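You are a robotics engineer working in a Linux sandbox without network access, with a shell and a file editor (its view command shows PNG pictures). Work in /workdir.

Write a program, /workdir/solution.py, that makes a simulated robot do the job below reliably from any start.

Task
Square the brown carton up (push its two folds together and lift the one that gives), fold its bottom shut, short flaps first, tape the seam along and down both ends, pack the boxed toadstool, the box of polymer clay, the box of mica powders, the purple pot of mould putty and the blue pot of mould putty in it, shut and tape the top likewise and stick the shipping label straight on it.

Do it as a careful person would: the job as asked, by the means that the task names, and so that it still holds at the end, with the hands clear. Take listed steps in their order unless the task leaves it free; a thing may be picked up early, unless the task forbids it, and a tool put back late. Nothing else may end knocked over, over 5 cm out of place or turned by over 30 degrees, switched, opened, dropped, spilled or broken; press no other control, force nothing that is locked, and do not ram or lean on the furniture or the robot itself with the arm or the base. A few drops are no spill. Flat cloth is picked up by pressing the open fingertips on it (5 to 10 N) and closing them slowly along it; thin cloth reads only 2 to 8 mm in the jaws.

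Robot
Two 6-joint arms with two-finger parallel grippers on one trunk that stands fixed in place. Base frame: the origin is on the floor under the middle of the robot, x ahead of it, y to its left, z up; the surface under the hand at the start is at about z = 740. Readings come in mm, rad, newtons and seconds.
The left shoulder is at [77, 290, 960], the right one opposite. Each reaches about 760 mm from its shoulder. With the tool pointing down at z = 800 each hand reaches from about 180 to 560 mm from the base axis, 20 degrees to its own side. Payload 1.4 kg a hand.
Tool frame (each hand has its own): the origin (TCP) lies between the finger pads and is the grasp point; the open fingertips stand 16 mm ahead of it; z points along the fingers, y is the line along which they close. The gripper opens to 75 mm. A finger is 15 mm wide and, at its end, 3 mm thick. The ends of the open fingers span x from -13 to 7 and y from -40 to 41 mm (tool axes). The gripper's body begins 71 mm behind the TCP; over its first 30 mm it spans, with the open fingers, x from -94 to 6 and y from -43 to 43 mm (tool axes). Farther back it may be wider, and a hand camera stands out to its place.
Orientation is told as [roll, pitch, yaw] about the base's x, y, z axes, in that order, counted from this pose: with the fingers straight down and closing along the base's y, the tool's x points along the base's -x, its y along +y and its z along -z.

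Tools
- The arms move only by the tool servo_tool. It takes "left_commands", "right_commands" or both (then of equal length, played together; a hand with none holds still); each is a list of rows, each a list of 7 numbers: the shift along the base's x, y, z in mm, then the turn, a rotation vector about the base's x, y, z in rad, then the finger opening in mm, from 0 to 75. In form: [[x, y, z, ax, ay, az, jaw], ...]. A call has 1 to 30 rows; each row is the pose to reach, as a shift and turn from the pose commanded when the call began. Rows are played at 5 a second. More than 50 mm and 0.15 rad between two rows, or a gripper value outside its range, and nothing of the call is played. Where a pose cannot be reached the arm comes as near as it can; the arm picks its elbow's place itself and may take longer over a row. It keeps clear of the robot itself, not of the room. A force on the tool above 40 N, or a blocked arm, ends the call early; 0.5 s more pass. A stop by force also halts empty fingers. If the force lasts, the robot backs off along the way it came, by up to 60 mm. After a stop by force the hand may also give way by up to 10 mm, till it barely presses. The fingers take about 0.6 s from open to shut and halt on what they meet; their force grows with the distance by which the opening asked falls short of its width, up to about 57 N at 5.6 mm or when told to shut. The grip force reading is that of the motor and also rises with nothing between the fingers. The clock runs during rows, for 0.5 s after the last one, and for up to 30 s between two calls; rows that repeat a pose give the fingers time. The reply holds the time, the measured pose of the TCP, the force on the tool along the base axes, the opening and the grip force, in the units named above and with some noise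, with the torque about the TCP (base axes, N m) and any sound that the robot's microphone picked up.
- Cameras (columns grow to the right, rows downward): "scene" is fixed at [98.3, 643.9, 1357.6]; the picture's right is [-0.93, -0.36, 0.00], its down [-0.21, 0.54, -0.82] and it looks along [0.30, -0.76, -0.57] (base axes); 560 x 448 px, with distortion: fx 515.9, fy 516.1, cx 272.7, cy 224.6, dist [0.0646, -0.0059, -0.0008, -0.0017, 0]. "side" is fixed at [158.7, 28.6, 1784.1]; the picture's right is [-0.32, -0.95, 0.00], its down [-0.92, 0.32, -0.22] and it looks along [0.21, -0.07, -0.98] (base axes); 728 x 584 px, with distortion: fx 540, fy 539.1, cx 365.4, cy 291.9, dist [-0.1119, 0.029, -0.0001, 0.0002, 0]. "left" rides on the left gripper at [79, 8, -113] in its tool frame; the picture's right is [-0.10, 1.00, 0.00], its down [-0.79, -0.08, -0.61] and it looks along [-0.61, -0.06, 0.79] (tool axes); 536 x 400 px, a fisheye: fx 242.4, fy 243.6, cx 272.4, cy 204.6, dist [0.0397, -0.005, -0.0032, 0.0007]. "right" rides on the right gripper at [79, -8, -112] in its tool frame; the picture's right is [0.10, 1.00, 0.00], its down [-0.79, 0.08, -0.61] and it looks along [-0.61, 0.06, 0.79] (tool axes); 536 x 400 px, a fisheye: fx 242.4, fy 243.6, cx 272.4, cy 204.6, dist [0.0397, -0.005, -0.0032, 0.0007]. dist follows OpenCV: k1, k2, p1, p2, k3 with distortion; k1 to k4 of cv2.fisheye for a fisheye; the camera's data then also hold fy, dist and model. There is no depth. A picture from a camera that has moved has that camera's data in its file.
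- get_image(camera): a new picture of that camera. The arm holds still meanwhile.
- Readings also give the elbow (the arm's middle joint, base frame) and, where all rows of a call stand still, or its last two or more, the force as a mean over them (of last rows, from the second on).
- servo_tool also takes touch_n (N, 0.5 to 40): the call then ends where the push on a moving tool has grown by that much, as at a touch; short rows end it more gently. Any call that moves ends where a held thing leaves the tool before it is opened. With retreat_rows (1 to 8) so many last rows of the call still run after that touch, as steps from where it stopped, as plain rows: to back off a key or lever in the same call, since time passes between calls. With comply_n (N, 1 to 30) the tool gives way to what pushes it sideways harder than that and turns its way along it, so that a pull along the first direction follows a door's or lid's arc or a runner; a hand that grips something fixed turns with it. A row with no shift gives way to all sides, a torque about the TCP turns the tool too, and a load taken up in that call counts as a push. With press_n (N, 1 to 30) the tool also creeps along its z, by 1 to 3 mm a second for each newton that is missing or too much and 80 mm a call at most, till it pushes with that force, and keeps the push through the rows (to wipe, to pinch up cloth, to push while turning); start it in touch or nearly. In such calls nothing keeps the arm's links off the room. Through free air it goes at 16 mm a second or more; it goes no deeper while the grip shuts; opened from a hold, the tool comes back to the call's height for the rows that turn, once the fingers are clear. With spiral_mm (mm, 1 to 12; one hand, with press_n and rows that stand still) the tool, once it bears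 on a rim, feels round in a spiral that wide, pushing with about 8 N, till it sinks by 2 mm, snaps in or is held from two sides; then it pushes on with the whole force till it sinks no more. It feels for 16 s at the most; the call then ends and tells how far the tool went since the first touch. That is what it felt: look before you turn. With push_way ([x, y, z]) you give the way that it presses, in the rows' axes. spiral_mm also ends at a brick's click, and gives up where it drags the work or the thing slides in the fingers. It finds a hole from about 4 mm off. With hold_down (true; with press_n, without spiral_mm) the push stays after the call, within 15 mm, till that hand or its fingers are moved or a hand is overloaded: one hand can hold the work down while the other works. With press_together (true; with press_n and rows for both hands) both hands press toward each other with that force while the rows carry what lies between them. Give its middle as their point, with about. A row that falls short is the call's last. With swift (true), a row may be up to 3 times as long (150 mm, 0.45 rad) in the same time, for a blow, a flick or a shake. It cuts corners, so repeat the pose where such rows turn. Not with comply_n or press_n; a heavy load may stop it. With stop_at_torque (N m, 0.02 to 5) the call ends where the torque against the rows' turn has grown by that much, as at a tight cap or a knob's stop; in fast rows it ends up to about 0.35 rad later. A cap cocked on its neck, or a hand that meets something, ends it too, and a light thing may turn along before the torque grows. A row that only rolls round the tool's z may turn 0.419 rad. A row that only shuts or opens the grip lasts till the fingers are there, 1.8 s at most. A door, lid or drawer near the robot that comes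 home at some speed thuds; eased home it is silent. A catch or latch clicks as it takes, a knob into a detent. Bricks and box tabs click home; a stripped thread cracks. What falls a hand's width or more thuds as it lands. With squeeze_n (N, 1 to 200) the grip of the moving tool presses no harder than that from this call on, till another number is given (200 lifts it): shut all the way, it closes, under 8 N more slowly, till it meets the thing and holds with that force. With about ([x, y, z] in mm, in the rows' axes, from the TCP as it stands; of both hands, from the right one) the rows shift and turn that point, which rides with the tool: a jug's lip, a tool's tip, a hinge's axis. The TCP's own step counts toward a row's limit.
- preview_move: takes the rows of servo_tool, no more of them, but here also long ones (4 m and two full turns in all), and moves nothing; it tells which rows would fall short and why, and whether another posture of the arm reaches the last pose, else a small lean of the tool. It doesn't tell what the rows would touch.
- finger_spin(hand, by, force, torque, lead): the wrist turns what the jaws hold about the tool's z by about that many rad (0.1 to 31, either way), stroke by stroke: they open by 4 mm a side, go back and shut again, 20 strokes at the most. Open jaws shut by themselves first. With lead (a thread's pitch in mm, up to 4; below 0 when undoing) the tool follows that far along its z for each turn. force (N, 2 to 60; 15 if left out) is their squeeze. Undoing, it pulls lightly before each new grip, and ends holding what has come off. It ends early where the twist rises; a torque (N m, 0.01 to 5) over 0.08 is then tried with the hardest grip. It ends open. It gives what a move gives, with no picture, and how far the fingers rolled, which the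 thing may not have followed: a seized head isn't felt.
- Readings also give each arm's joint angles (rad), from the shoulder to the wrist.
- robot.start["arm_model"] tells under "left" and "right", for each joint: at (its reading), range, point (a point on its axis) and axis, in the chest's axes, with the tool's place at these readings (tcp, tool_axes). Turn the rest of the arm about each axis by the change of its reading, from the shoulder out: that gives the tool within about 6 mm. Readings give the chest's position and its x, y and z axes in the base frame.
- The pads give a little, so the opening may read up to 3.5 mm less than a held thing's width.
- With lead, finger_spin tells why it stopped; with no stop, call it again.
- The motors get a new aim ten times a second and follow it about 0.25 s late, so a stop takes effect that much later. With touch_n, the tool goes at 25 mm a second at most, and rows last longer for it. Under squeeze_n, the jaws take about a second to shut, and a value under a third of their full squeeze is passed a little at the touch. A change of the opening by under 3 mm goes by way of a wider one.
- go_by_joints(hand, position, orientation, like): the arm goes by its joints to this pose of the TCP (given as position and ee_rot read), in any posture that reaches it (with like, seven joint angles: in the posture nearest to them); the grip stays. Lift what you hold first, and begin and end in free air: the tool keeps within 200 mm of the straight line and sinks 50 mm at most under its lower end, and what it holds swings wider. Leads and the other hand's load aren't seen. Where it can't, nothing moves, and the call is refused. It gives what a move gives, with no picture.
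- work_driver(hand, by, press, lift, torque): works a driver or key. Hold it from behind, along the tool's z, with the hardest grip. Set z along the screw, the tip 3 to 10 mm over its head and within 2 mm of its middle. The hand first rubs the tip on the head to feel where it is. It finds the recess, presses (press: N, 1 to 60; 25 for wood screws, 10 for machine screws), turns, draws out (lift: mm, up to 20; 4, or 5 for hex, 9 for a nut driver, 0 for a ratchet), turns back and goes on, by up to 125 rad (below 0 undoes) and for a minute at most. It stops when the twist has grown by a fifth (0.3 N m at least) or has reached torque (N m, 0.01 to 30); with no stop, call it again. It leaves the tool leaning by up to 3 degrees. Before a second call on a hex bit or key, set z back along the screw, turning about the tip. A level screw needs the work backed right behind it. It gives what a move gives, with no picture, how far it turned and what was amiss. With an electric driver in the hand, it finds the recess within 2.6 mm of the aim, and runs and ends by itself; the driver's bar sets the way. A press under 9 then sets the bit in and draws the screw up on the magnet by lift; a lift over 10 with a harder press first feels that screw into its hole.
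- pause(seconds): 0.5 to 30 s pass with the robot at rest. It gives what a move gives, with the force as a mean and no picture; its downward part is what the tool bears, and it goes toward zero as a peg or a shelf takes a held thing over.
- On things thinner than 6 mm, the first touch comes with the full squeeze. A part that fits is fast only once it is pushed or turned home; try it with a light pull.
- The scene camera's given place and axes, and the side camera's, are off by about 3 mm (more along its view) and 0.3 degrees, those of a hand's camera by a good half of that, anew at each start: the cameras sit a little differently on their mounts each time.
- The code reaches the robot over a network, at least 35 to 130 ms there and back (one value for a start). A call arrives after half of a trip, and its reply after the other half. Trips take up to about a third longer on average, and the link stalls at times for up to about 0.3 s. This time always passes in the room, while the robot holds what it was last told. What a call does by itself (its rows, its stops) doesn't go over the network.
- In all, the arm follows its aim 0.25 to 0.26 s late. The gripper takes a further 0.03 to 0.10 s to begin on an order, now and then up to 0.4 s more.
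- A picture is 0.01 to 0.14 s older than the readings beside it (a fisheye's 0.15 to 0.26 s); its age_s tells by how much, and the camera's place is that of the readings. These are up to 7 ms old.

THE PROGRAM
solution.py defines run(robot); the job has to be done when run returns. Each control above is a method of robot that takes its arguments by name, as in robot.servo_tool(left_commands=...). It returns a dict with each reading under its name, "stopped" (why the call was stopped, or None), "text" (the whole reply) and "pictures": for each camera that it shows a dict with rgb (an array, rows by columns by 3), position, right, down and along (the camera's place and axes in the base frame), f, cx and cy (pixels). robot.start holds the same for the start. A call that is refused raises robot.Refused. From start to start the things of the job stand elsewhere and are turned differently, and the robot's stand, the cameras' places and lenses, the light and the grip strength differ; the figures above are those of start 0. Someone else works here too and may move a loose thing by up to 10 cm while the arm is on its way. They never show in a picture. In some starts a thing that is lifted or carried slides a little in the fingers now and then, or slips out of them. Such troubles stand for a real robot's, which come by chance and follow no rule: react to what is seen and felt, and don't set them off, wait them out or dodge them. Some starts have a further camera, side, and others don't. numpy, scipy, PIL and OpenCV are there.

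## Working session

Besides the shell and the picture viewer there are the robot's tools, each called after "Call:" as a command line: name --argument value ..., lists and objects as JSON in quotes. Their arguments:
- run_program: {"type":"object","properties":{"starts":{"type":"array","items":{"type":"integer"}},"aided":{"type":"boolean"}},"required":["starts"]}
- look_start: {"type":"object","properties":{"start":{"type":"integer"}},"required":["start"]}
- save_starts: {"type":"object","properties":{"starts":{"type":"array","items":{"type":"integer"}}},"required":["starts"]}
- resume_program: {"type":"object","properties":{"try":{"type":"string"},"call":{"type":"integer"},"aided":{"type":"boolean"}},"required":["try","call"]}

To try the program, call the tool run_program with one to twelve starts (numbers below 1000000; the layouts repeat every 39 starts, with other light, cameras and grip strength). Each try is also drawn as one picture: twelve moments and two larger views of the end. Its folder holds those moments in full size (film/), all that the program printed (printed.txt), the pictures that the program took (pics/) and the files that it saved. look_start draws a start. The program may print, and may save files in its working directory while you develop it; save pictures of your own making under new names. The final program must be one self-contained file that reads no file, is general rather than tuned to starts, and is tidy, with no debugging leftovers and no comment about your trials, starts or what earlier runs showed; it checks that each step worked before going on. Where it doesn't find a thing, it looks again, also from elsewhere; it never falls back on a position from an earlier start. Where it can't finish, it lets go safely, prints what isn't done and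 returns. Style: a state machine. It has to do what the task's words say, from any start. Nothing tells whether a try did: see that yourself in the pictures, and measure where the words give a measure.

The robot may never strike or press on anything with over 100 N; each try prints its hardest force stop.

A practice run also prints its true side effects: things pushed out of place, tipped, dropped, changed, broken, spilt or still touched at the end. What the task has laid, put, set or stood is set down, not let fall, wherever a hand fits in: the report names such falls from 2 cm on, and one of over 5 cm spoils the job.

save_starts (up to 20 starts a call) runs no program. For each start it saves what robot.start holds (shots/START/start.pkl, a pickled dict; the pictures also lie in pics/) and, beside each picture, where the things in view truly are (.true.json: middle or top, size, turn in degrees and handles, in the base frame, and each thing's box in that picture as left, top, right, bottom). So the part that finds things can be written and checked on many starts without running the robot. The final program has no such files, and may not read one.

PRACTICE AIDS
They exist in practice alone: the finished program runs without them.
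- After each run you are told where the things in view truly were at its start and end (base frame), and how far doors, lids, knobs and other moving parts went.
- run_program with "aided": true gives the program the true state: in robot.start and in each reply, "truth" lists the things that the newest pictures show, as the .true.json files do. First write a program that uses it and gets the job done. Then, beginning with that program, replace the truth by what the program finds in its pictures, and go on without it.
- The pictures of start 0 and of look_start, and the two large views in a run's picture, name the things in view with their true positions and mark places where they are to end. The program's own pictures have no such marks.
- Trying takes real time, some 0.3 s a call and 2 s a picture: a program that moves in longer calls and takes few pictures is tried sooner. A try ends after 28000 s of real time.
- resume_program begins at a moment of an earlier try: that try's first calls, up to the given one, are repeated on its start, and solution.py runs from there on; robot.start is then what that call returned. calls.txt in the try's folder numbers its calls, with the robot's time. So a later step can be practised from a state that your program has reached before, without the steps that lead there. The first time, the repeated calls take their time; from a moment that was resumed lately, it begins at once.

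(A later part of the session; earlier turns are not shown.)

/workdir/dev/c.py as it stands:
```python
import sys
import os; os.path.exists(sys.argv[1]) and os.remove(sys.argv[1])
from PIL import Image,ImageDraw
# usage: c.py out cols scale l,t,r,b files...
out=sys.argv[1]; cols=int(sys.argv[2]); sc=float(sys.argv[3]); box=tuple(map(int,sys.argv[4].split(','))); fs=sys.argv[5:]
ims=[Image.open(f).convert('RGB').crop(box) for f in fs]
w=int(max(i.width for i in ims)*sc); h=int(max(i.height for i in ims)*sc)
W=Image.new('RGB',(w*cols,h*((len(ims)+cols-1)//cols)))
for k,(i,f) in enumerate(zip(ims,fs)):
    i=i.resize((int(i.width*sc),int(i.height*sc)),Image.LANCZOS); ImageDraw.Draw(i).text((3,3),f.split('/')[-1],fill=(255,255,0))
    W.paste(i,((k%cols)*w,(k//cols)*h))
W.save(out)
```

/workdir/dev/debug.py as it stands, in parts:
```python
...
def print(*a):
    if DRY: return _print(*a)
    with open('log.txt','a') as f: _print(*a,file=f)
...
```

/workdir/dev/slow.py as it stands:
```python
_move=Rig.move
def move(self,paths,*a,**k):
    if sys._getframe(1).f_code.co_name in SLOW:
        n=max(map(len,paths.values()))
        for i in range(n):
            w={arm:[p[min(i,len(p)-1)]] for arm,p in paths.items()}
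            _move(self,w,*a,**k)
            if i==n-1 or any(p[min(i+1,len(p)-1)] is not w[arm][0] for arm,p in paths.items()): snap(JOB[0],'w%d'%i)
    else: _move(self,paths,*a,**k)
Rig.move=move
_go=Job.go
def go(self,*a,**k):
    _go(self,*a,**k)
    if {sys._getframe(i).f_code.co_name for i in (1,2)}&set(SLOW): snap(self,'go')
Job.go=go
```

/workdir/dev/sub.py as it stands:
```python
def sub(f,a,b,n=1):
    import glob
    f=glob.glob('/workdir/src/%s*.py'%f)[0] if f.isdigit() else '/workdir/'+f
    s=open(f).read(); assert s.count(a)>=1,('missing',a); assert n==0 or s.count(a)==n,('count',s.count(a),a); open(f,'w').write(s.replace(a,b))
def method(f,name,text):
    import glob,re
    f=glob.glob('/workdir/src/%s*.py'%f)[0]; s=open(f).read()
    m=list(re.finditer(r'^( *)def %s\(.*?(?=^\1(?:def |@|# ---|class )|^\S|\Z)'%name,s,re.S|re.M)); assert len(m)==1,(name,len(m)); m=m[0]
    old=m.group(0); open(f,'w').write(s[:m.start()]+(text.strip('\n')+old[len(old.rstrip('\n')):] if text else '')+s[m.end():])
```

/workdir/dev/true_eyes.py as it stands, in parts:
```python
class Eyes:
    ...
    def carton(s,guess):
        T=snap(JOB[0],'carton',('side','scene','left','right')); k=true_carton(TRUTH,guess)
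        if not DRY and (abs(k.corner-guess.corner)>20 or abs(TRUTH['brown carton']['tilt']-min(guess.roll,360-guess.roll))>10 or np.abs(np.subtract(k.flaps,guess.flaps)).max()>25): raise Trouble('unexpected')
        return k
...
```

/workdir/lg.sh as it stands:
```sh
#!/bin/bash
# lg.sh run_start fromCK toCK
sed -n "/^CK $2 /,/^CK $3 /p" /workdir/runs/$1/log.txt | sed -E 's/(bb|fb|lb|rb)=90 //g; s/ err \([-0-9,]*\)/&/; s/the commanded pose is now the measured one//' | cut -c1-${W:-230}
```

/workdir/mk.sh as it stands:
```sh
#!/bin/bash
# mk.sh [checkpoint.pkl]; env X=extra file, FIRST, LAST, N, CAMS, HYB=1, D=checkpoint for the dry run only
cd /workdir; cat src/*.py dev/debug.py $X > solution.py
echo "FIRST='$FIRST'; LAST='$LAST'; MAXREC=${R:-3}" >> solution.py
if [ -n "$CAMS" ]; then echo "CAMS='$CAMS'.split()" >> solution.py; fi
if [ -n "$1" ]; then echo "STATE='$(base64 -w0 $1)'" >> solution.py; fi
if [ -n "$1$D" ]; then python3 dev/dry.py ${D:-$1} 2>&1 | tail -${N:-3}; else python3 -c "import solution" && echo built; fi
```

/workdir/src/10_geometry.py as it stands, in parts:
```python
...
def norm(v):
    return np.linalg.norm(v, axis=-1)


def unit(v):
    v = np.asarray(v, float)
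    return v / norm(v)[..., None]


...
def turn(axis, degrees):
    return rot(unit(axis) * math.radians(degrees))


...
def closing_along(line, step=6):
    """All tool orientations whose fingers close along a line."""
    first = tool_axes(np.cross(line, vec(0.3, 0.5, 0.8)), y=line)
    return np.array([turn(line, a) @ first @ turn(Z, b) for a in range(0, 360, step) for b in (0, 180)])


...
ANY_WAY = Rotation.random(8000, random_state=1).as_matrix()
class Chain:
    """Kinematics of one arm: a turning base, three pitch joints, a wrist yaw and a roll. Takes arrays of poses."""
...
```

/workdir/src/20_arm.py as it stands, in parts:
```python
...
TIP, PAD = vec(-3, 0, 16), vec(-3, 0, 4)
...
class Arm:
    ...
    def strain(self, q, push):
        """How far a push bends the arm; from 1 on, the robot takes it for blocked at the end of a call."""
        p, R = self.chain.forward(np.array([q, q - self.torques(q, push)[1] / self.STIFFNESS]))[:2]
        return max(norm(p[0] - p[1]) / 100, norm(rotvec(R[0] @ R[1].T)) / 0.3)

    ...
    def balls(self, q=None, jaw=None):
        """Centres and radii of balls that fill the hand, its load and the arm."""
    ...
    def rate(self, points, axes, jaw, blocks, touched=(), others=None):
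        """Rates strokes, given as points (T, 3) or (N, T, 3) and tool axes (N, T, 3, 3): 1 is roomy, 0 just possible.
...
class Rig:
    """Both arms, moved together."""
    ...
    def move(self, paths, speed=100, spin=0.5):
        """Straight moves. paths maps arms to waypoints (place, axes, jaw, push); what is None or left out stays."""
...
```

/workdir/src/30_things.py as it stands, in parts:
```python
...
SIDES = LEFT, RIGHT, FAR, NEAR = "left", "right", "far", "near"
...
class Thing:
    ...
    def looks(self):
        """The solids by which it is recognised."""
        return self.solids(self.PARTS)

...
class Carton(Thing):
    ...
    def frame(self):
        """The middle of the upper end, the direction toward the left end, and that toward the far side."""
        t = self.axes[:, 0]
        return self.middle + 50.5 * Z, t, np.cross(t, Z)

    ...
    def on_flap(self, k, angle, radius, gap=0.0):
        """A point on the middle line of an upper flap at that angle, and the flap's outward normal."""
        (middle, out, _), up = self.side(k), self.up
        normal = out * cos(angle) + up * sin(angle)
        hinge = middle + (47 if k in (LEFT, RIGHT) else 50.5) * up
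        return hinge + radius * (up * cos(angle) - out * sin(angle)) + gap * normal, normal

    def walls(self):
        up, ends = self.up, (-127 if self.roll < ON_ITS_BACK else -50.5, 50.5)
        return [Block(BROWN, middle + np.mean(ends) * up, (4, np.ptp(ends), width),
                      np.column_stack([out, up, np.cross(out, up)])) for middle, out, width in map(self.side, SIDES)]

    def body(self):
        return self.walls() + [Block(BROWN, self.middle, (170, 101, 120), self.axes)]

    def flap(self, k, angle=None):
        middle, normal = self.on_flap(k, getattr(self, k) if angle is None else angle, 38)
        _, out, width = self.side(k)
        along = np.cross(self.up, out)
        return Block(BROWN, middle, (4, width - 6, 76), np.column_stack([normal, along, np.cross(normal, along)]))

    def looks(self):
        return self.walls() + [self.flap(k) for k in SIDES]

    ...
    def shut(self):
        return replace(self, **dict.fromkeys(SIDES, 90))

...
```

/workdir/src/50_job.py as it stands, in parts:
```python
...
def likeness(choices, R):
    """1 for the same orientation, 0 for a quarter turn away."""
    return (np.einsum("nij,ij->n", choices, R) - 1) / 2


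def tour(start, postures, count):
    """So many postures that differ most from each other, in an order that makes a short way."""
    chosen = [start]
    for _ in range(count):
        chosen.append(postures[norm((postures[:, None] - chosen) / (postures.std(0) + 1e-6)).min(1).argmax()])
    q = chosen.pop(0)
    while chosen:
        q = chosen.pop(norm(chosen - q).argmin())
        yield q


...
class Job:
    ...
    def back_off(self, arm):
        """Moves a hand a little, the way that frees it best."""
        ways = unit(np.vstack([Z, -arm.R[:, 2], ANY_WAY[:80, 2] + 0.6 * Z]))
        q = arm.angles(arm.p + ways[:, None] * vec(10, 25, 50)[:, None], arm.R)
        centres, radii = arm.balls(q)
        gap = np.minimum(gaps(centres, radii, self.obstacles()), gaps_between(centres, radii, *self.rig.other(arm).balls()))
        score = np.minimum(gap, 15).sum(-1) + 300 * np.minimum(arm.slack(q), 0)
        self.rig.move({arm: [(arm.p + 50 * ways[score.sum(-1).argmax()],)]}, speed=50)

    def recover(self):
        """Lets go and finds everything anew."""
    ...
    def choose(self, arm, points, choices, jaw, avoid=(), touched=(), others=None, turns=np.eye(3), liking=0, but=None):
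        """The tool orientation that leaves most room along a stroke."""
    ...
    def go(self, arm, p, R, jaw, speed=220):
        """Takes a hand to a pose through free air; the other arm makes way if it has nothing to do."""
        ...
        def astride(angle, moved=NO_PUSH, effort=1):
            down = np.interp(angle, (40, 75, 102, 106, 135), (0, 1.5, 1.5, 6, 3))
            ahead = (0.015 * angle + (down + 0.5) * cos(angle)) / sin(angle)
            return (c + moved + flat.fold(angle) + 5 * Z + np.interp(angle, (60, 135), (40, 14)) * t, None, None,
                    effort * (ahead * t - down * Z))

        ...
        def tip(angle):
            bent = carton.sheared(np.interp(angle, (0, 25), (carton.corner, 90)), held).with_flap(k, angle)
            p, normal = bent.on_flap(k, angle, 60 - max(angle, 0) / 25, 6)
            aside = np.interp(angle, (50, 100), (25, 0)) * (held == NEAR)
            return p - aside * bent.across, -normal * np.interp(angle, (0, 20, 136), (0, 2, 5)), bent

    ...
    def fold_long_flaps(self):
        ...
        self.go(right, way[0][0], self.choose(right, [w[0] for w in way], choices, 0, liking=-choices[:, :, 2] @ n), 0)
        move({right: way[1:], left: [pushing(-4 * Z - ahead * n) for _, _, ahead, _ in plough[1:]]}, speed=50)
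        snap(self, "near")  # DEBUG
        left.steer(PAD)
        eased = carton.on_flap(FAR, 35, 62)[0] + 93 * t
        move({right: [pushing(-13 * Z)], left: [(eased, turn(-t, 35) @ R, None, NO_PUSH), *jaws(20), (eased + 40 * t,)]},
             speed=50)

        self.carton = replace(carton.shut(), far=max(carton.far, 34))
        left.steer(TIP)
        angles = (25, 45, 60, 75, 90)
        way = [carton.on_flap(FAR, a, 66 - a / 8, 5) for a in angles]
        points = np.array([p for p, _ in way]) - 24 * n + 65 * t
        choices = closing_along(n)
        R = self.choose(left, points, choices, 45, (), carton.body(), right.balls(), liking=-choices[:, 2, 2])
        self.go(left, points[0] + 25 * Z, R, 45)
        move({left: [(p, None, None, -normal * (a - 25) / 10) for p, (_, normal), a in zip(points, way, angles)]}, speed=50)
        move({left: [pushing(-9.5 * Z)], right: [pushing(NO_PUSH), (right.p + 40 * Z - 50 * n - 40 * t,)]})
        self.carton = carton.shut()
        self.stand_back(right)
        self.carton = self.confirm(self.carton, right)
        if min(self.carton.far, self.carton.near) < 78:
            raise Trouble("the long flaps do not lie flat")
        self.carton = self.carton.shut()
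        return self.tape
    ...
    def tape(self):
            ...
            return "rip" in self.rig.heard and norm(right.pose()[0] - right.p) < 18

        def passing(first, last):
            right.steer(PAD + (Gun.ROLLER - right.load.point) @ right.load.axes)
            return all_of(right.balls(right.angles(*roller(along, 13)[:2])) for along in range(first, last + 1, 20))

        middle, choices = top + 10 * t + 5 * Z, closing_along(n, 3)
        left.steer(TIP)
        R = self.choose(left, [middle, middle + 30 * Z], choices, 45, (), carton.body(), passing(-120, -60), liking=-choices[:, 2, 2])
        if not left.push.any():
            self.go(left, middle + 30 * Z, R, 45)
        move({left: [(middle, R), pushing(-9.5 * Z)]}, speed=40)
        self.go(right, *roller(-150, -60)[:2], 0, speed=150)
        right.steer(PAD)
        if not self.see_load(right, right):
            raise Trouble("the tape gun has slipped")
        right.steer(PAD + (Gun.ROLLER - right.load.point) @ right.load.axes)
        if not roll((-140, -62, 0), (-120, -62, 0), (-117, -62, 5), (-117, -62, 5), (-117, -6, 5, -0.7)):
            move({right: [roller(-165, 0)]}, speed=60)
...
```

```bash
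cd /workdir && cat > /tmp/e1.py <<'EOF'
import sys; sys.path.insert(0,'/workdir/dev')
from sub import sub, method
sub('50','(40, 75, 102, 106, 135)','(40, 75, 99, 103, 135)')
sub('50','''(c + stop + shift + 10 * Z,), (None, leaning)],
              right: [(), *[astride(a, shift) for a in (80, 90, 102, 106)]]}, speed=40)''','''(c + stop + 10 * Z - 50 * t,),
                     (c + stop + 10 * Z + shift,), (None, leaning, None, -1.5 * t)],
              right: [(), astride(78, -50 * t), *[astride(a, shift) for a in (80, 90, 99, 103)]]}, speed=40)''')
sub('50','-45 * t + away * n','-50 * t + away * n')
sub('50','range(-40, 181, 20)','range(-30, 191, 20)')
EOF
python3 /tmp/e1.py; W=200 ./lg.sh 069_start1 241 303;  W=200 ./lg.sh 069_start2 192 2..; W=200 ./lg.sh 069_start7 216 2..; W=200 ./lg.sh 069_start8 "[0-9]* fold_long_flaps" "[0-9]* tape"
```

```text
CK 241 fold_short_flap t=376
33 confirm carton r90(477,-72,141)c88[82,-1,-7,0] guess (0,-1,-1,1,0,1,-1,0) err (0,1,-1,1,-2,-1,1,0) 203/247/0% 
34 bent bb=-7 lb=82 lw=93 rb=50 (424,-135,866|140,90) l(-3,-1,-2)w2 r(36,-19,31)w0 
35 find carton r90(475,-78,140)c87[82,26,-7,0] guess (2,5,0,3,0,50,-1,0) err (-1,2,0,1,0,-2,1,0) 226/268/0% 
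CK 261 fold_short_flap t=416
36 confirm carton r90(475,-78,140)c87[82,26,-7,0] guess (-1,2,0,1,0,-2,1,0) err (-1,2,0,0,-2,-2,1,0) 219/247/0% 
37 bent bb=-7 lb=82 lw=87 rb=144 (422,-137,866|141,90) l(-1,0,-2)w2 r(2,-7,-5)w0 
38 find carton r90(474,-77,141)c87[82,77,-7,0] guess (-2,3,-1,3,0,-1,1,0) err (0,1,-2,1,0,-1,1,-2) 229/281/0% 
CK 281 fold_long_flaps t=457
39 confirm carton r90(474,-77,141)c87[82,77,-7,0] guess (0,1,-2,1,0,-1,1,-2) err (-1,0,0,-1,-2,-3,1,-2) 162/181/0% 
40 pressed bb=-7 lb=105 lw=87 rb=104 (422,-137,866|141,90) l(-1,0,-2)w75 r(-4,0,-3)w75 
  tight fold_long_flaps 1611 left 0.27
41 far bb=60 lb=87 lw=88 rb=89 (421,-137,867|140,90) l(-1,-1,2)w2 r(-1,1,-4)w75 
42 near bb=60 lw=89 (420,-140,866|140,90) l(-2,-3,2)w2 r(-2,-7,1)w0 
fold_long_flaps: stopped in row 15 (left hand): the arm was blocked (hand on something outside); 
TROUBLE [('fold_long_flaps', 1645), ('move', 461), ('play', 506)] stopped in rstopped in row 15 (left hand): the arm was blocked (hand on something outside); 
43 trouble bb=73 fb=73 lb=89 lw=89 rb=89 (421,-138,866|140,90) l(0,0,0)w45 r(0,0,0)w0 
CK 303 recover t=510
CK 192 fold_long_flaps t=326
20 confirm carton r90(480,-87,138)c87[82,75,-8,-2] guess (2,-1,-1,2,-2,1,0,0) err (1,-3,-1,0,-2,-1,-2,0) 126/172/0% 
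21 pressed bb=-8 lb=102 lw=87 rb=103 (423,-146,866|138,90) l(-1,0,0)w75 r(-2,-1,-2)w75 
  tight fold_long_flaps 1611 left 0.28
22 far bb=60 lb=86 lw=88 rb=89 (423,-145,867|137,90) l(0,0,1)w2 r(0,1,-1)w75 
23 near bb=60 lw=88 (424,-147,866|137,90) l(-1,-2,2)w3 r(0,-7,1)w0 
fold_long_flaps: stopped in row 15 (left hand): the arm was blocked (hand on something outside); 
TROUBLE [('fold_long_flaps', 1645), ('move', 461), ('play', 506)] stopped in rstopped in row 15 (left hand): the arm was blocked (hand on something outside); 
24 trouble bb=73 fb=73 lb=89 lw=88 rb=89 (425,-146,866|137,90) l(0,0,0)w45 r(0,0,0)w0 
CK 213 recover t=378
CK 216 fold_long_flaps t=360
28 confirm carton r90(405,-126,132)c87[84,74,-8,-2] guess (0,0,0,2,-2,0,0,0) err (1,-2,0,0,2,0,0,0) 134/202/1% 
29 pressed bb=-8 lb=104 lw=87 rb=104 (348,-175,866|132,90) l(0,0,-1)w75 r(-1,-1,-3)w74 
  tight fold_long_flaps 1611 left 0.19
30 far bb=60 lb=87 lw=88 rb=89 (348,-174,867|132,90) l(0,-1,1)w3 r(1,-1,-2)w74 
31 near bb=60 lw=89 (346,-176,866|131,90) l(-2,-4,2)w3 r(3,-2,0)w0 
fold_long_flaps: stopped in row 15 (left hand): the arm was blocked (hand on something outside); 
TROUBLE [('fold_long_flaps', 1645), ('move', 461), ('play', 506)] stopped in rstopped in row 15 (left hand): the arm was blocked (hand on something outside); 
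32 trouble bb=72 fb=73 lb=89 lw=89 rb=89 (346,-177,866|131,90) l(0,0,0)w45 r(0,0,0)w0 
CK 239 recover t=414
CK 195 fold_long_flaps t=327
20 confirm carton r90(429,-105,136)c87[87,74,-8,-2] guess (1,-1,-1,2,-1,-2,0,0) err (0,-2,0,1,1,-2,0,2) 203/235/0% 
21 pressed bb=-8 lb=103 lw=87 rb=103 (375,-161,866|136,90) l(-1,0,1)w75 r(-3,-1,-3)w75 
  tight fold_long_flaps 1611 left 0.24
22 far bb=60 lb=87 lw=88 rb=89 (375,-160,867|135,90) l(-1,-1,1)w2 r(-1,1,-3)w75 
23 near bb=60 lw=88 (374,-163,866|135,90) l(-3,-3,1)w3 r(0,-4,1)w0 
24 confirm carton r90(428,-106,135)c88[90,90,90,90] guess (2,0,0,1,0,0,0,0) err (0,-1,0,2,4,4,-2,2) 159/185/0% 
CK 221 tape t=381
CK 603 fold_long_flaps t=1082
83 confirm carton r270(430,-106,133)c88[71,71,-9,-8] guess (0,-1,0,-1,-1,-3,-1,0) err (0,-2,0,-1,-1,-1,-1,0) 186/239/0% 
84 pressed bt=-8 ft=-9 lt=101 lw=88 rt=100 (486,-56,792|133,90) l(0,0,0)w75 r(-1,-1,1)w75 
  tight fold_long_flaps 1611 left -0.01
85 far bt=-8 ft=60 lt=89 lw=88 rt=87 (487,-57,792|133,90) l(0,0,0)w2 r(1,-1,-3)w75 MOVED putty 3
86 near bt=90 ft=60 lt=90 lw=88 rt=90 (487,-57,792|133,90) l(0,-1,1)w2 r(-1,-1,0)w0 
87 confirm carton r270(431,-107,133)c88[90,90,90,90] guess (-1,0,0,-1,0,0,0,0) err (0,0,0,-1,0,-4,-4,-4) 143/166/0% 
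CK 628 tape t=1133
```

```bash
cd /workdir && python3 dev/c.py /tmp/m.png 3 2 130,40,400,290 runs/069_start1/s034*scene.png runs/069_start1/s042*scene.png runs/069_start1/s043*scene.png
```

```text
(no output)
```

View /tmp/m.png

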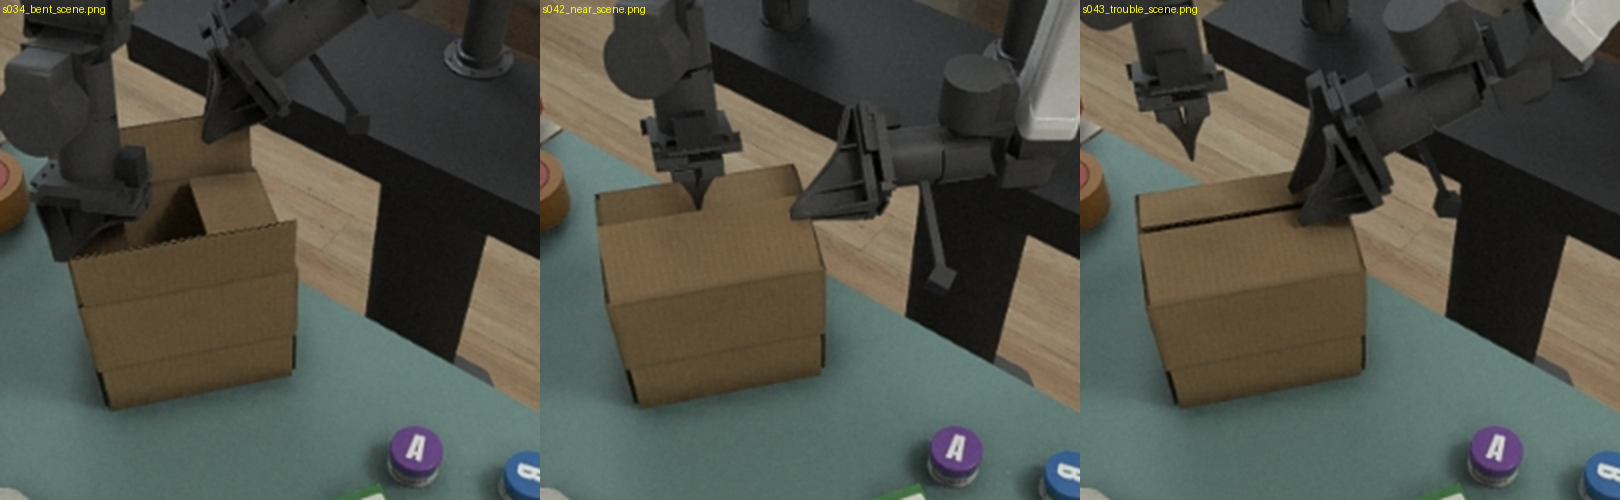

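```bash
cd /workdir && cat > /tmp/e1.py <<'EOF'
import sys; sys.path.insert(0,'/workdir/dev')
from sub import sub, method
sub('50','''        self.carton = replace(carton.shut(), far=max(carton.far, 34))
''','''        move({right: [(None, turn(n, 33) @ right.R, None, -7.5 * Z)]})

        self.carton = replace(carton.shut(), far=max(carton.far, 34))
''')
sub('50','''             speed=50)

        move({right: [(None, turn(n, 33)''','''             speed=50)
        move({right: [(None, turn(n, 33)''')
sub('50','''        points = np.array([p for p, _ in way]) - 24 * n + 65 * t
        choices = closing_along(n)
        R = self.choose(left, points, choices, 45, (), carton.body(), right.balls(), liking=-choices[:, 2, 2])
        self.go(left, points[0] + 25 * Z, R, 45)
''','''        points = np.array([p for p, _ in way]) - 18 * n + 65 * t
        choices = closing_along(n, 3)
        R = self.choose(left, points, choices, 34, (), carton.body(), right.balls(), liking=firmness(choices))
        self.go(left, points[0] + 25 * Z, R, 34)
''')
sub('50','carton.on_flap(FAR, a, 66 - a / 8, 5)','carton.on_flap(FAR, a, 66 - a / 13, 5)')
sub('50','''choices, 45, (), carton.body(), passing(-120, -60), liking=-choices[:, 2, 2])
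        if not left.push.any():
            self.go(left, middle + 30 * Z, R, 45)''','''choices, 34, (), carton.body(), passing(-120, -60), liking=firmness(choices))
        if not left.push.any():
            self.go(left, middle + 30 * Z, R, 34)''')
sub('50','''def tour(''','''def firmness(choices):
    """How well a hand can press down: best with the wrist right above the fingertips."""
    return -2 * norm((choices @ unit(Chain.WRIST - TIP))[:, :2])


def tour(''')
EOF
python3 /tmp/e1.py; cat > /tmp/x.py <<'EOF'
_mv=Rig.move
def mv(s,paths,*a,**k):
    _mv(s,paths,*a,**k)
    for arm in paths:
        if arm.push[2]<-5.5: print(sys._getframe(1).f_lineno,arm.side,arm.push,arm.R[:,2],'cap %.1f'%(8.5/arm.strain(arm.aim,-10*Z)))
Rig.move=mv
EOF
X=/tmp/x.py LAST=turn_over N=22 ./mk.sh runs/069_start1/ck_281.pkl | cut -c1-100
```

```text
== runs/069_start1/ck_281.pkl
  tight fold_long_flaps 1653 left 0.27
1671 right [  0.   0. -10.] [ 0.2  0.3 -0.9] cap 17.6
1675 right [  0.   0. -13.] [ 0.2  0.3 -0.9] cap 17.6
1677 right [ 0.   0.  -7.5] [-0.1  0.6 -0.8] cap 20.8
1687 left [ 0.   0.  -6.5] [ 0.4 -0.3 -0.9] cap 13.7
1688 left [ 0.   0.  -9.5] [ 0.4 -0.3 -0.9] cap 13.7
CK 297 tape t=50
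1809 left [ 0.   0.  -9.5] [ 0.4 -0.4 -0.8] cap 11.5
  in hand [0. 0. 0.] [0. 0. 0.]
1796 left [ 1.5 -1.3 -9.5] [ 0.4 -0.4 -0.8] cap 11.5
1796 right [-0.5  0.5 -6. ] [ 0.6  0.7 -0.5] cap 18.9
1796 left [ 0.2 -0.2 -9.5] [ 0.4 -0.4 -0.8] cap 11.5
1823 left [ 0.   0.  -9.5] [ 0.1 -0.8 -0.7] cap 14.1
1796 left [ 0.2 -0.1 -9.5] [ 0.1 -0.8 -0.7] cap 14.1
1796 left [ 0.2 -0.1 -9.5] [ 0.1 -0.8 -0.7] cap 14.1
1796 left [ 0.1 -0.1 -9.5] [ 0.1 -0.8 -0.7] cap 14.1
1796 left [-1.5  1.3 -9.5] [ 0.1 -0.8 -0.7] cap 14.1
1833 left [ 0.   0.  -9.5] [ 0.1 -0.8 -0.7] cap 14.1
CK 333 turn_over t=150
Not done: packing the box of polymer clay, packing the boxed toadstool, packing the box of mica powd
time 150 cpu 3
```

```bash
cd /workdir && cat > /tmp/e1.py <<'EOF'
import sys; sys.path.insert(0,'/workdir/dev')
from sub import sub, method
sub('50','''        for angle in (136, 75, 30, 0):
            p, _, bent = tip(angle)
            axes.insert(0, self.choose(arm, p, ANY_WAY, 0, (), bent.looks(), holder.balls(),
                                       liking=2 * likeness(ANY_WAY, axes[0]) if axes else 0))
        angles = np.linspace(min(getattr(carton, k), 40) - 22, 136, 14)
        axes = Slerp((angles[0], 55, 100, 136), Rotation.from_matrix(axes))(angles).as_matrix()
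        points, pushes, bents = zip(*map(tip, angles))
''','''        for angle in (136, 75, 30, 0):
            p, _, bent = tip(angle)
            axes.insert(0, self.choose(arm, p, ANY_WAY, 0, (), bent.looks(), holder.balls(),
                                       liking=2 * likeness(ANY_WAY, axes[0]) if axes else 0))
        angles = np.linspace(min(getattr(carton, k), 40) - 22, 136, 14)
        axes = Slerp((angles[0], 55, 100, 136), Rotation.from_matrix(axes))(angles).as_matrix()
        points, pushes, bents = zip(*map(tip, angles))
        stroke_check(self, arm, k, angles, axes, tip)  # DEBUG
''')
EOF
python3 /tmp/e1.py; cat >> dev/debug.py <<'EOF'
VERB=False
def stroke_check(job,arm,k,angles,axes,tip):
    if not DRY: return
    F=np.array([*job.carton.frame()[1:],Z]); out=[]
    for a,R in zip(angles,axes):
        sc=[arm.rate(tip(b)[0][None],R[None,None],0,(),tip(b)[2].walls()+[tip(b)[2].flap(j) for j in SIDES if j!=k])[0] for b in (a,a*.8)]+[arm.rate(tip(b)[0][None],R[None,None],0,(),[tip(b)[2].flap(k)])[0] for b in (a,a*.8)]
        out.append(sc)
        if VERB: print('%4d'%a,np.array(sc),'z',F@R[:,2],'x',F@R[:,0])
    print('  stroke',k,np.min(out[2:],0))
EOF
echo VERB=True > /tmp/x.py; X=/tmp/x.py LAST=fold_long_flaps N=19 D=runs/069_start1/ck_241.pkl ./mk.sh | cut -c1-100 | head -16;  X=/tmp/x.py LAST=fold_long_flaps N=39 D=runs/069_start8/ck_152.pkl ./mk.sh | cut -c1-100 | head -36; grep "^CK.*short" runs/069_start8/log.txt
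```

```text
== runs/069_start1/ck_241.pkl
 -22 [ 1.   1.  -0.2 -0.1] z [ 0.3  0.7 -0.7] x [-0.3 -0.6 -0.7]
  -9 [1.  1.1 0.3 0.4] z [ 0.3  0.7 -0.7] x [-0.3 -0.6 -0.7]
   2 [1.1 1.1 0.7 0.7] z [ 0.2  0.6 -0.7] x [-0.3 -0.7 -0.7]
  14 [1.1 1.1 0.9 0.8] z [ 0.2  0.6 -0.8] x [-0.4 -0.7 -0.6]
  26 [1.1 1.1 1.  1. ] z [ 0.2  0.6 -0.8] x [-0.4 -0.7 -0.6]
  38 [1.  1.1 1.1 1.1] z [ 0.1  0.6 -0.8] x [-0.4 -0.7 -0.6]
  50 [0.8 1.  1.2 1.1] z [ 0.1  0.6 -0.8] x [-0.5 -0.7 -0.5]
  63 [0.7 1.  1.1 1.1] z [ 0.1  0.5 -0.8] x [-0.6 -0.7 -0.5]
  75 [0.2 1.  1.1 1.1] z [ 0.1  0.5 -0.9] x [-0.7 -0.6 -0.4]
  87 [0.1 0.8 1.1 1.1] z [ 0.1  0.4 -0.9] x [-0.8 -0.5 -0.3]
  99 [0.7 0.6 1.  1. ] z [ 0.   0.3 -1. ] x [-0.9 -0.4 -0.1]
 111 [0.9 0.7 1.  1. ] z [ 0.   0.3 -1. ] x [-0.9 -0.4 -0.1]
 123 [1. 1. 1. 1.] z [ 0.1  0.2 -1. ] x [-0.9 -0.4 -0.1]
 136 [1.  0.8 1.  0.8] z [ 0.1  0.2 -1. ] x [-0.9 -0.4 -0.1]
  stroke right [0.1 0.6 0.7 0.7]
== runs/069_start8/ck_152.pkl
Traceback (most recent call last):
  File "/workdir/dev/dry.py", line 35, in <module>
    print('==',ck[9:]); S.STATE=base64.b64encode(open(ck,'rb').read()); f=Fake()
                                                 ~~~~^^^^^^^^^
FileNotFoundError: [Errno 2] No such file or directory: '/workdir/runs/069_start8/ck_152.pkl'
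CK 150 fold_short_flap t=234
CK 169 fold_short_flap t=268
CK 559 fold_short_flap t=986
CK 580 fold_short_flap t=1025
```

```bash
cd /workdir && echo "SLOW=('fold_short_flap',)" > /tmp/x.py; X="dev/slow.py /tmp/x.py" R=1 LAST=turn_over N=1 ./mk.sh runs/069_start1/ck_241.pkl
```

```text
time 191 cpu 4
```

Call:
resume_program --try "069_start1" --call 241 --aided true

```text
start 1: the program ran to its end; ended at 740 s after 245 calls; force stops 1, the hardest at 40 N; side effects: none; picture: runs/074_start1/film.png
truly, at the start (base frame, mm): brown carton middle [505.0, 35.0, 742.0], turned -90.0 degrees; boxed toadstool middle [611.0, 346.0, 761.0], turned 155.0 degrees; brown carton inside top [460.0, 35.0, 818.0], turned -90.0 degrees; box of polymer clay middle [553.0, 222.0, 757.0], turned -32.0 degrees; box of mica powders middle [638.0, 186.0, 756.0], turned -100.0 degrees; pot of mould putty middle [460.0, 227.0, 761.0], turned 107.0 degrees; pot of mould putty middle [417.0, 336.0, 761.0], turned 16.0 degrees; shipping label middle [675.0, -285.0, 815.0], turned -90.0 degrees; brown carton left bottom flap middle [420.0, 65.0, 748.0], turned to 0.0 degrees (shut 90.0, open 0.0); red tape gun middle [469.0, -378.0, 769.0], turned 6.0 degrees; brown carton front bottom flap middle [416.0, 35.0, 742.0], turned to 0.0 degrees (shut 90.0, open 0.0); brown carton left wall middle [505.0, 65.0, 748.0], turned to 2.0 degrees (shut 90.0, open 0.0); brown carton left top flap middle [590.0, 65.0, 748.0], turned to 0.0 degrees (shut 90.0, open 0.0); brown carton right bottom flap middle [420.0, -145.0, 744.0], turned to -0.0 degrees (shut 90.0, open 0.0); brown carton front top flap middle [594.0, 35.0, 742.0], turned to 0.0 degrees (shut 90.0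, open 0.0); brown carton back bottom flap middle [416.0, -115.0, 751.0], turned to 0.0 degrees (shut 90.0, open 0.0)
truly, at the end (base frame, mm): brown carton middle [428.0, -129.0, 866.0], turned -41.0 degrees; boxed toadstool middle [611.0, 346.0, 761.0], turned 155.0 degrees; brown carton inside top [478.0, -71.0, 911.0], turned -41.0 degrees; box of polymer clay middle [553.0, 223.0, 757.0], turned -32.0 degrees; box of mica powders middle [639.0, 192.0, 756.0], turned -100.0 degrees; pot of mould putty middle [460.0, 227.0, 761.0], turned 107.0 degrees; pot of mould putty middle [417.0, 336.0, 761.0], turned 16.0 degrees; shipping label middle [675.0, -285.0, 815.0], turned -90.0 degrees; brown carton left bottom flap middle [427.0, -28.0, 913.0], turned to 90.0 degrees (shut 90.0, open 0.0); brown carton back bottom flap middle [506.0, -44.0, 917.0], turned to 90.3 degrees (shut 90.0, open 0.0); brown carton left wall middle [399.0, -2.0, 866.0], turned to 88.7 degrees (shut 90.0, open 0.0); brown carton back wall middle [531.0, -15.0, 866.0], turned to 91.3 degrees (shut 90.0, open 0.0); brown carton front bottom flap middle [453.0, -100.0, 917.0], turned to 90.3 degrees (shut 90.0, open 0.0); brown carton right bottom flap middle [532.0, -117.0, 913.0], turned to 90.0 degrees (shut 90.0, open 0.0); brown carton right wall middle [560.0, -142.0, 866.0], turned to 88.7 degrees (shut 90.0, open 0.0); brown carton left top flap middle [399.0, -2.0, 782.0], turned to 0.5 degrees (shut 90.0, open 0.0)
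truly, parts that move: brown carton left bottom flap turns from 90 (shut) to 0 (open) degrees: 0 at the start, 0 to 152.8 on the way, 90 at the end; brown carton front bottom flap turns from 90 (shut) to 0 (open) degrees: 0 at the start, -0.2 to 90.3 on the way, 90.3 at the end; brown carton left wall turns from 90 (shut) to 0 (open) degrees: 2 at the start, 2 to 135 on the way, 88.7 at the end; brown carton left top flap turns from 90 (shut) to 0 (open) degrees: 0 at the start, 0 to 0.6 on the way, 0.5 at the end; brown carton right bottom flap turns from 90 (shut) to 0 (open) degrees: -0 at the start, -1.4 to 146.4 on the way, 90 at the end; brown carton front top flap turns from 90 (shut) to 0 (open) degrees: 0 at the start, 0 to 1.8 on the way, 1.4 at the end; brown carton back bottom flap turns from 90 (shut) to 0 (open) degrees: 0 at the start, -19 to 90.3 on the way, 90.3 at the end; brown carton back wall turns from 90 (shut) to 0 (open) degrees: 178 at the start, 45 to 178 on the way, 91.3 at the end
```

```bash
cd /workdir && cut -c1-150 runs/074*/log.txt | head -75
```

```text
33 go bb=-7 lb=82 lw=88 (426,-133,866|141,90) l(-1,2,-2)w55 r(1,1,1)w75 
34 confirm carton r90(477,-72,141)c88[82,-1,-7,0] guess (0,-1,-1,1,0,1,-1,0) err (0,1,-1,0,-2,-1,1,2) 206/241/0% 
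35 go bb=-7 lb=82 lw=87 (425,-134,866|140,90) l(-1,0,-2)w2 r(-2,-2,-1)w0 
36 w0 bb=-7 lb=82 lw=87 (425,-134,866|140,90) l(-1,-1,-1)w2 r(-2,-2,-1)w0 
37 w1 bb=-7 lb=82 lw=87 (425,-134,866|140,90) l(-1,-1,-1)w2 r(1,-1,-4)w0 
38 w2 bb=-7 lb=82 lw=87 (425,-134,866|140,90) l(-1,-1,-1)w2 r(1,-2,-3)w0 
39 w3 bb=-7 lb=82 lw=93 rb=8 (425,-134,866|140,90) l(-1,-1,-1)w2 r(1,-3,-3)w0 
40 w4 bb=-7 lb=82 lw=93 rb=14 (425,-134,866|140,90) l(0,0,-1)w2 r(4,-6,1)w0 
41 w5 bb=-7 lb=82 lw=93 rb=20 (425,-134,866|140,90) l(0,0,-1)w2 r(7,-8,5)w0 
42 w6 bb=-7 lb=82 lw=93 rb=27 (425,-134,866|140,90) l(0,0,-1)w2 r(11,-10,6)w0 
43 w7 bb=-7 lb=82 lw=93 rb=42 (425,-134,866|140,90) l(-1,0,-1)w2 r(8,-11,6)w0 
44 w8 bb=-7 lb=82 lw=93 rb=52 (425,-134,866|140,90) l(-1,0,-1)w2 r(13,-9,6)w0 
45 w9 bb=-7 lb=82 lw=93 rb=67 (425,-134,866|140,90) l(-1,0,-1)w2 r(8,-11,8)w0 
46 w10 bb=-7 lb=82 lw=92 rb=91 (425,-133,866|141,90) l(-1,0,-1)w2 r(1,-13,4)w0 
47 w11 bb=-7 lb=82 lw=92 rb=113 (426,-133,866|141,90) l(-1,0,0)w2 r(1,-14,3)w0 
48 w12 bb=-7 lb=82 lw=92 rb=131 (426,-133,866|141,90) l(-1,0,-1)w2 r(1,-14,4)w0 
49 w13 bb=-7 lb=82 lw=87 rb=146 (426,-133,866|141,90) l(0,-1,0)w2 r(2,-9,-5)w0 
50 bent bb=-7 lb=82 lw=87 rb=146 (426,-133,866|141,90) l(0,-1,0)w2 r(2,-9,-5)w0 
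51 w0 bb=-7 lb=82 lw=87 rb=139 (426,-133,866|140,90) l(0,0,-1)w2 r(-2,0,-4)w0 
52 w1 bb=-7 lb=82 lw=87 rb=120 (426,-133,866|140,90) l(0,0,-1)w2 r(-3,0,0)w0 
53 w2 bb=-7 lb=82 lw=87 rb=109 (426,-134,866|140,90) l(0,0,-1)w2 r(-3,1,-2)w0 
54 w3 bb=-7 lb=82 lw=87 rb=98 (426,-134,866|140,90) l(0,0,-1)w2 r(-2,1,-3)w0 
55 w4 bb=-7 lb=82 lw=87 rb=98 (426,-134,866|140,90) l(0,0,-1)w2 r(-1,-2,-3)w0 
56 w5 bb=-7 lb=82 lw=87 rb=80 (425,-134,866|140,90) l(-1,-1,-1)w2 r(2,1,0)w0 
57 w6 bb=-7 lb=82 lw=87 rb=79 (425,-134,866|140,90) l(-1,-1,-1)w2 r(-1,-1,-2)w0 
58 w7 bb=-7 lb=82 lw=87 rb=79 (425,-134,866|140,90) l(-1,-1,-1)w2 r(0,-1,-3)w0 
59 go bb=-7 lb=82 lw=87 rb=79 (425,-135,866|140,90) l(-1,-1,-2)w2 r(2,-1,-2)w75 
60 w4 bb=-7 lb=82 lw=87 rb=79 (425,-135,866|140,90) l(-2,-1,-2)w50 r(2,-1,-2)w75 
61 w5 bb=-7 lb=82 lw=87 rb=79 (425,-135,866|140,90) l(-1,-3,-3)w50 r(2,-1,-1)w75 
62 find carton r90(478,-76,140)c87[82,79,-7,0] guess (-1,3,0,3,0,-3,-1,0) err (0,2,-1,1,0,1,1,-2) 239/286/0% 
CK 314 fold_long_flaps t=433
63 confirm carton r90(478,-76,140)c87[82,79,-7,0] guess (0,2,-1,1,0,1,1,-2) err (-2,2,1,-1,-2,-3,1,-2) 167/183/0% 
64 pressed bb=-7 lb=103 lw=87 rb=103 (425,-135,866|140,90) l(0,-1,0)w75 r(-1,-4,-2)w75 
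  tight fold_long_flaps 1654 left 0.27
65 far bb=59 lb=86 lw=88 rb=89 (424,-134,867|140,90) l(0,1,2)w2 r(1,-2,-3)w75 
66 near bb=60 fb=90 lb=90 lw=89 rb=90 (423,-138,866|139,90) l(-1,-1,1)w2 r(-1,-8,1)w0 
67 confirm carton r90(477,-78,139)c89[90,90,90,90] guess (1,3,0,0,0,0,0,0) err (-1,2,-1,1,0,0,0,0) 109/134/0% 
CK 342 tape t=493
68 confirm gun (458,-417,35) guess (-2,0,0,0) err (0,-1,-1,0) 149/186/0% 
69 see_load gun (644,-186,0) guess (0,1,0,2) err - 55/94/0% 
  in hand [-0.8 -0.5 -2.5] [-0.2  0.1  0.5]
70 roll-106,13,10 bb=90 fb=90 lb=90 lw=89 rb=90 (440,-156,866|139,90) l(-20,18,1)w34 r(1,17,16)w22 riprip
tape: the tape does not take
TROUBLE [('tape', 1818)] snaprip
71 trouble bb=90 fb=90 lb=90 lw=89 rb=90 (450,-165,866|139,90) l(-10,8,3)w34 r(-1,3,0)w22 
CK 366 recover t=536
72 put bb=90 fb=90 lb=90 lw=89 (452,-169,866|139,90) l(3,-1,0)w74 r(1,-1,1)w22 snap
73 find carton r90(505,-110,139)c89[90,90,90,90] guess (-29,34,-1,1,0,0,0,0) err (1,-1,-1,1,0,0,0,0) 193/235/0% 
74 find carton r90(505,-110,139)c89[90,90,90,90] guess (1,-1,-1,1,0,0,0,0) err (0,-1,-1,2,0,0,0,0) 192/246/0% 
75 recover gun (457,-418,34) guess (1,0,0,0) err - 64/89/0% 
76 recover clay (553,225,-31) guess (1,0,0,0) err (2,0,-1,0) 49/65/3% 
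77 recover toadstool (611,348,155) guess (1,0,1,0) err (2,0,0,0) 53/67/0% 
78 recover powders (639,194,-99) guess (0,-7,-4,0) err (0,-1,-3,0) 40/69/0% 
79 recover purple (460,229,0) guess (1,0,0,0) err (1,1,0,0) 50/64/0% 
80 recover blue (417,338,0) guess (1,1,0,0) err (1,1,0,0) 55/81/8% 
81 find carton r90(505,-110,139)c89[90,90,90,90] guess (0,-1,-1,2,0,0,0,0) err (1,0,-1,1,0,0,0,0) 212/282/0% 
CK 408 place_carton t=593
82 confirm carton r90(505,-110,139)c89[90,90,90,90] guess (1,0,-1,1,0,0,0,0) err (0,2,-1,0,8,0,-2,-2) 156/215/1% 
83 find carton r90(479,-68,139)c89[90,90,90,90] guess (1,-2,0,1,0,0,0,0) err (1,0,-1,2,0,0,0,0) 177/223/0% 
CK 425 tape t=624
84 confirm gun (458,-418,35) guess (-1,1,0,0) err (-1,0,-1,0) 150/184/0% 
85 see_load gun (649,-178,0) guess (0,0,0,2) err - 56/95/0% 
  in hand [-0.7  0.4 -2.7] [-0.3 -0.2  0.8]
86 roll-118,0,-6 bb=90 fb=90 lb=90 lw=89 rb=90 (428,-128,866|139,90) l(0,-2,3)w34 r(2,-1,0)w22 rip
87 roll-59,0,11 bb=90 fb=90 lb=90 lw=89 rb=90 (428,-128,866|139,90) l(1,-2,3)w34 r(-1,1,-1)w22 ripriprip
88 roll96,-3,11 bb=90 fb=90 lb=90 lw=89 rb=90 (428,-128,866|139,90) l(0,1,1)w0 r(-1,-3,-1)w22 ripriprip
89 roll113,0,3 bb=90 fb=90 lb=90 lw=89 rb=90 (428,-129,866|139,90) l(0,0,1)w0 r(-4,3,-6)w22 
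90 roll124,0,-12 bb=90 fb=90 lb=90 lw=89 rb=90 (428,-129,866|139,90) l(0,0,1)w0 r(-3,3,-4)w22 
91 roll114,-3,-62 bb=90 fb=90 lb=90 lw=89 rb=90 (428,-129,866|139,90) l(-1,0,1)w0 r(0,-5,-1)w22 riprip
92 put bb=90 fb=90 lb=90 lw=89 rb=90 (428,-129,866|139,90) l(1,0,0)w0 r(0,-2,2)w22 snap
93 confirm gun (457,-420,34) guess (0,1,0,0) err (-1,0,0,0) 152/187/0% 
94 find carton r90(481,-70,139)c89[90,90,90,90] guess (-1,2,-1,2,0,0,0,0) err (0,1,-1,2,0,0,0,0) 182/223/0% 
CK 486 turn_over t=739
Not done: packing the box of polymer clay, packing the boxed toadstool, packing the box of mica powders, packing the purple pot of mould putty, packin
```

```bash
cd /workdir && grep -h -E " near | roll-1|roll-[56]" runs/069_start[3-8]/log.txt runs/068*/log.txt | sed -E 's/[a-z]+=-?[0-9]+ //g' | cut -c1-110 | head -30
```

```text
23 near (361,-169,866|134,90) l(-2,-3,1)w3 r(-1,-4,0)w0 
27 roll-116,0,-4 (361,-170,866|134,90) l(-5,5,3)w45 r(-1,0,1)w22 riprip
28 roll-60,0,13 (361,-170,866|134,90) l(-5,6,2)w45 r(1,0,0)w22 riprip
33 near (374,-158,866|135,90) l(-1,-1,-1)w3 r(1,-3,0)w0 
37 roll-118,0,-5 (375,-158,866|135,90) l(-5,4,2)w45 r(1,-1,1)w22 riprip
38 roll-58,0,12 (375,-158,866|135,90) l(-5,4,2)w45 r(-1,2,0)w22 riprip
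132 near (486,-46,792|137,90) l(5,-3,-4)w2 r(-12,-11,-2)w0 MOVED putty 3
136 roll-118,-6,-17 (486,-46,792|137,90) l(-4,-2,3)w44 r(-4,-6,-11)w22 ripsnapriprip
137 roll-117,-29,-15 (486,-46,792|137,90) l(-4,-2,3)w44 r(22,-61,-28)w22 rip
154 roll-118,-7,-15 (489,-56,792|131,90) l(2,-7,3)w44 r(-5,-6,-10)w22 ripsnapriprip
155 roll-117,-31,-17 (489,-56,792|131,90) l(3,-6,3)w44 r(15,-64,-30)w22 
173 roll-118,-7,-16 (488,-60,792|129,90) l(3,-7,2)w45 r(-5,-6,-11)w22 ripripsnapriprip
174 roll-120,-30,-16 (488,-60,792|129,90) l(3,-7,3)w45 r(14,-66,-30)w22 rip
23 near (323,-230,866|126,90) l(-3,-3,1)w3 r(2,-1,-1)w0 
27 roll-120,0,-8 (323,-230,866|126,90) l(-7,8,1)w44 r(2,-3,-2)w22 riprip
28 roll-56,-1,12 (323,-230,866|126,90) l(-6,8,2)w44 r(-3,2,0)w22 riprip
92 near (422,-160,792|120,90) l(-1,0,-1)w3 r(0,0,0)w0 
96 roll-118,3,-3 (422,-160,792|120,90) l(-6,12,1)w44 r(4,0,2)w22 ripsnapriprip
97 roll-57,-2,13 (422,-160,792|120,90) l(-6,11,2)w44 r(-3,1,0)w22 riprip
31 near (346,-176,866|131,90) l(-2,-4,2)w3 r(3,-2,0)w0 
23 near (374,-163,866|135,90) l(-3,-3,1)w3 r(0,-4,1)w0 
27 roll-116,0,-5 (374,-162,866|135,90) l(-6,7,2)w44 r(-1,0,1)w22 riprip
28 roll-60,1,12 (374,-162,866|135,90) l(-6,6,3)w44 r(2,0,0)w22 riprip
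86 near (487,-57,792|133,90) l(0,-1,1)w2 r(-1,-1,0)w0 
90 roll-118,4,-3 (487,-57,792|133,90) l(-6,4,2)w44 r(4,2,3)w22 ripsnapriprip
91 roll-57,0,13 (487,-57,792|133,90) l(-5,3,3)w44 r(-1,2,0)w22 riprip
94 roll-118,3,-4 (499,-45,792|130,90) l(-11,14,1)w45 r(4,1,2)w22 ripsnapriprip
95 roll-61,1,13 (499,-45,792|130,90) l(-10,14,2)w45 r(2,0,0)w22 riprip
```

```bash
cd /workdir && grep -n -B3 -A6 -E "^pack: " runs/069_start5/log.txt | sed -E 's/[a-z]+=-?[0-9]+ //g' | grep -v -E "TROUBLE|find carton" | cut -c1-210 | head -24; grep -A12 -E "^pack: " runs/069_start5/log.txt | grep -E "(find|recover) (blue|purple)" | cut -c1-150
```

```text
111-blue pot of mould putty right 0.73 [413.9 -24.4 790. ] [ 0.4  0.6 -0.7] [-0.2  0.7 -0.7]
112-82 confirm blue (275,197,-1) guess (-2,0,1,0) err (-2,-1,1,0) 37/44/0% 
113-83 confirm carton r270(438,-98,134)c88[-15,-8,-9,-7] guess (1,-1,0,-1,-1,0,-1,-1) err NONE 105/213/3% 
114:pack: the carton has moved
116-84 trouble (490,-43,792|135,90) l(-2,0,-1)w75 r(0,-1,0)w52 
117-CK 534 recover t=934
118-recover: stopped in row 25 (right hand): the held thing left the tool; the commanded pose is now the measured one
120-85 trouble (490,-43,792|135,90) l(0,-2,-2)w75 r(0,0,0)w0 
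--
147-CK 654 pack t=1112
148-purple pot of mould putty right 0.83 [459.7 -70.7 790. ] [ 0.  0. -1.] [ 0.2  0.2 -1. ]
149-107 confirm purple (276,40,56) guess (1,-5,1,0) err (-2,-2,1,0) 26/41/0% 
150:pack: stopped in row 8 (right hand): the held thing left the tool; the commanded pose is now the measured one
152-108 trouble (490,-43,792|135,90) l(2,-4,-2)w75 r(0,0,0)w0 MOVED putty 38
153-CK 665 recover t=1135
155-110 recover gun (464,-464,34) guess (0,0,0,0) err - 117/149/0% 
156-111 recover purple (293,75,56) guess (35,13,1,0) err NONE 7/63/30% 
89 recover purple (517,282,0) guess (-2,0,1,0) err NONE 27/54/0% 
90 find purple (517,282,0) guess (-2,0,1,0) err NONE 80/128/2% 
111 recover purple (293,75,56) guess (35,13,1,0) err NONE 7/63/30% 
112 find purple (293,75,56) guess (35,13,1,0) err NONE 9/83/32% 
113 find purple (293,75,56) guess (35,13,1,0) err (0,-3,1,0) 9/82/32% 57/91/1% 38/74/8% 
```

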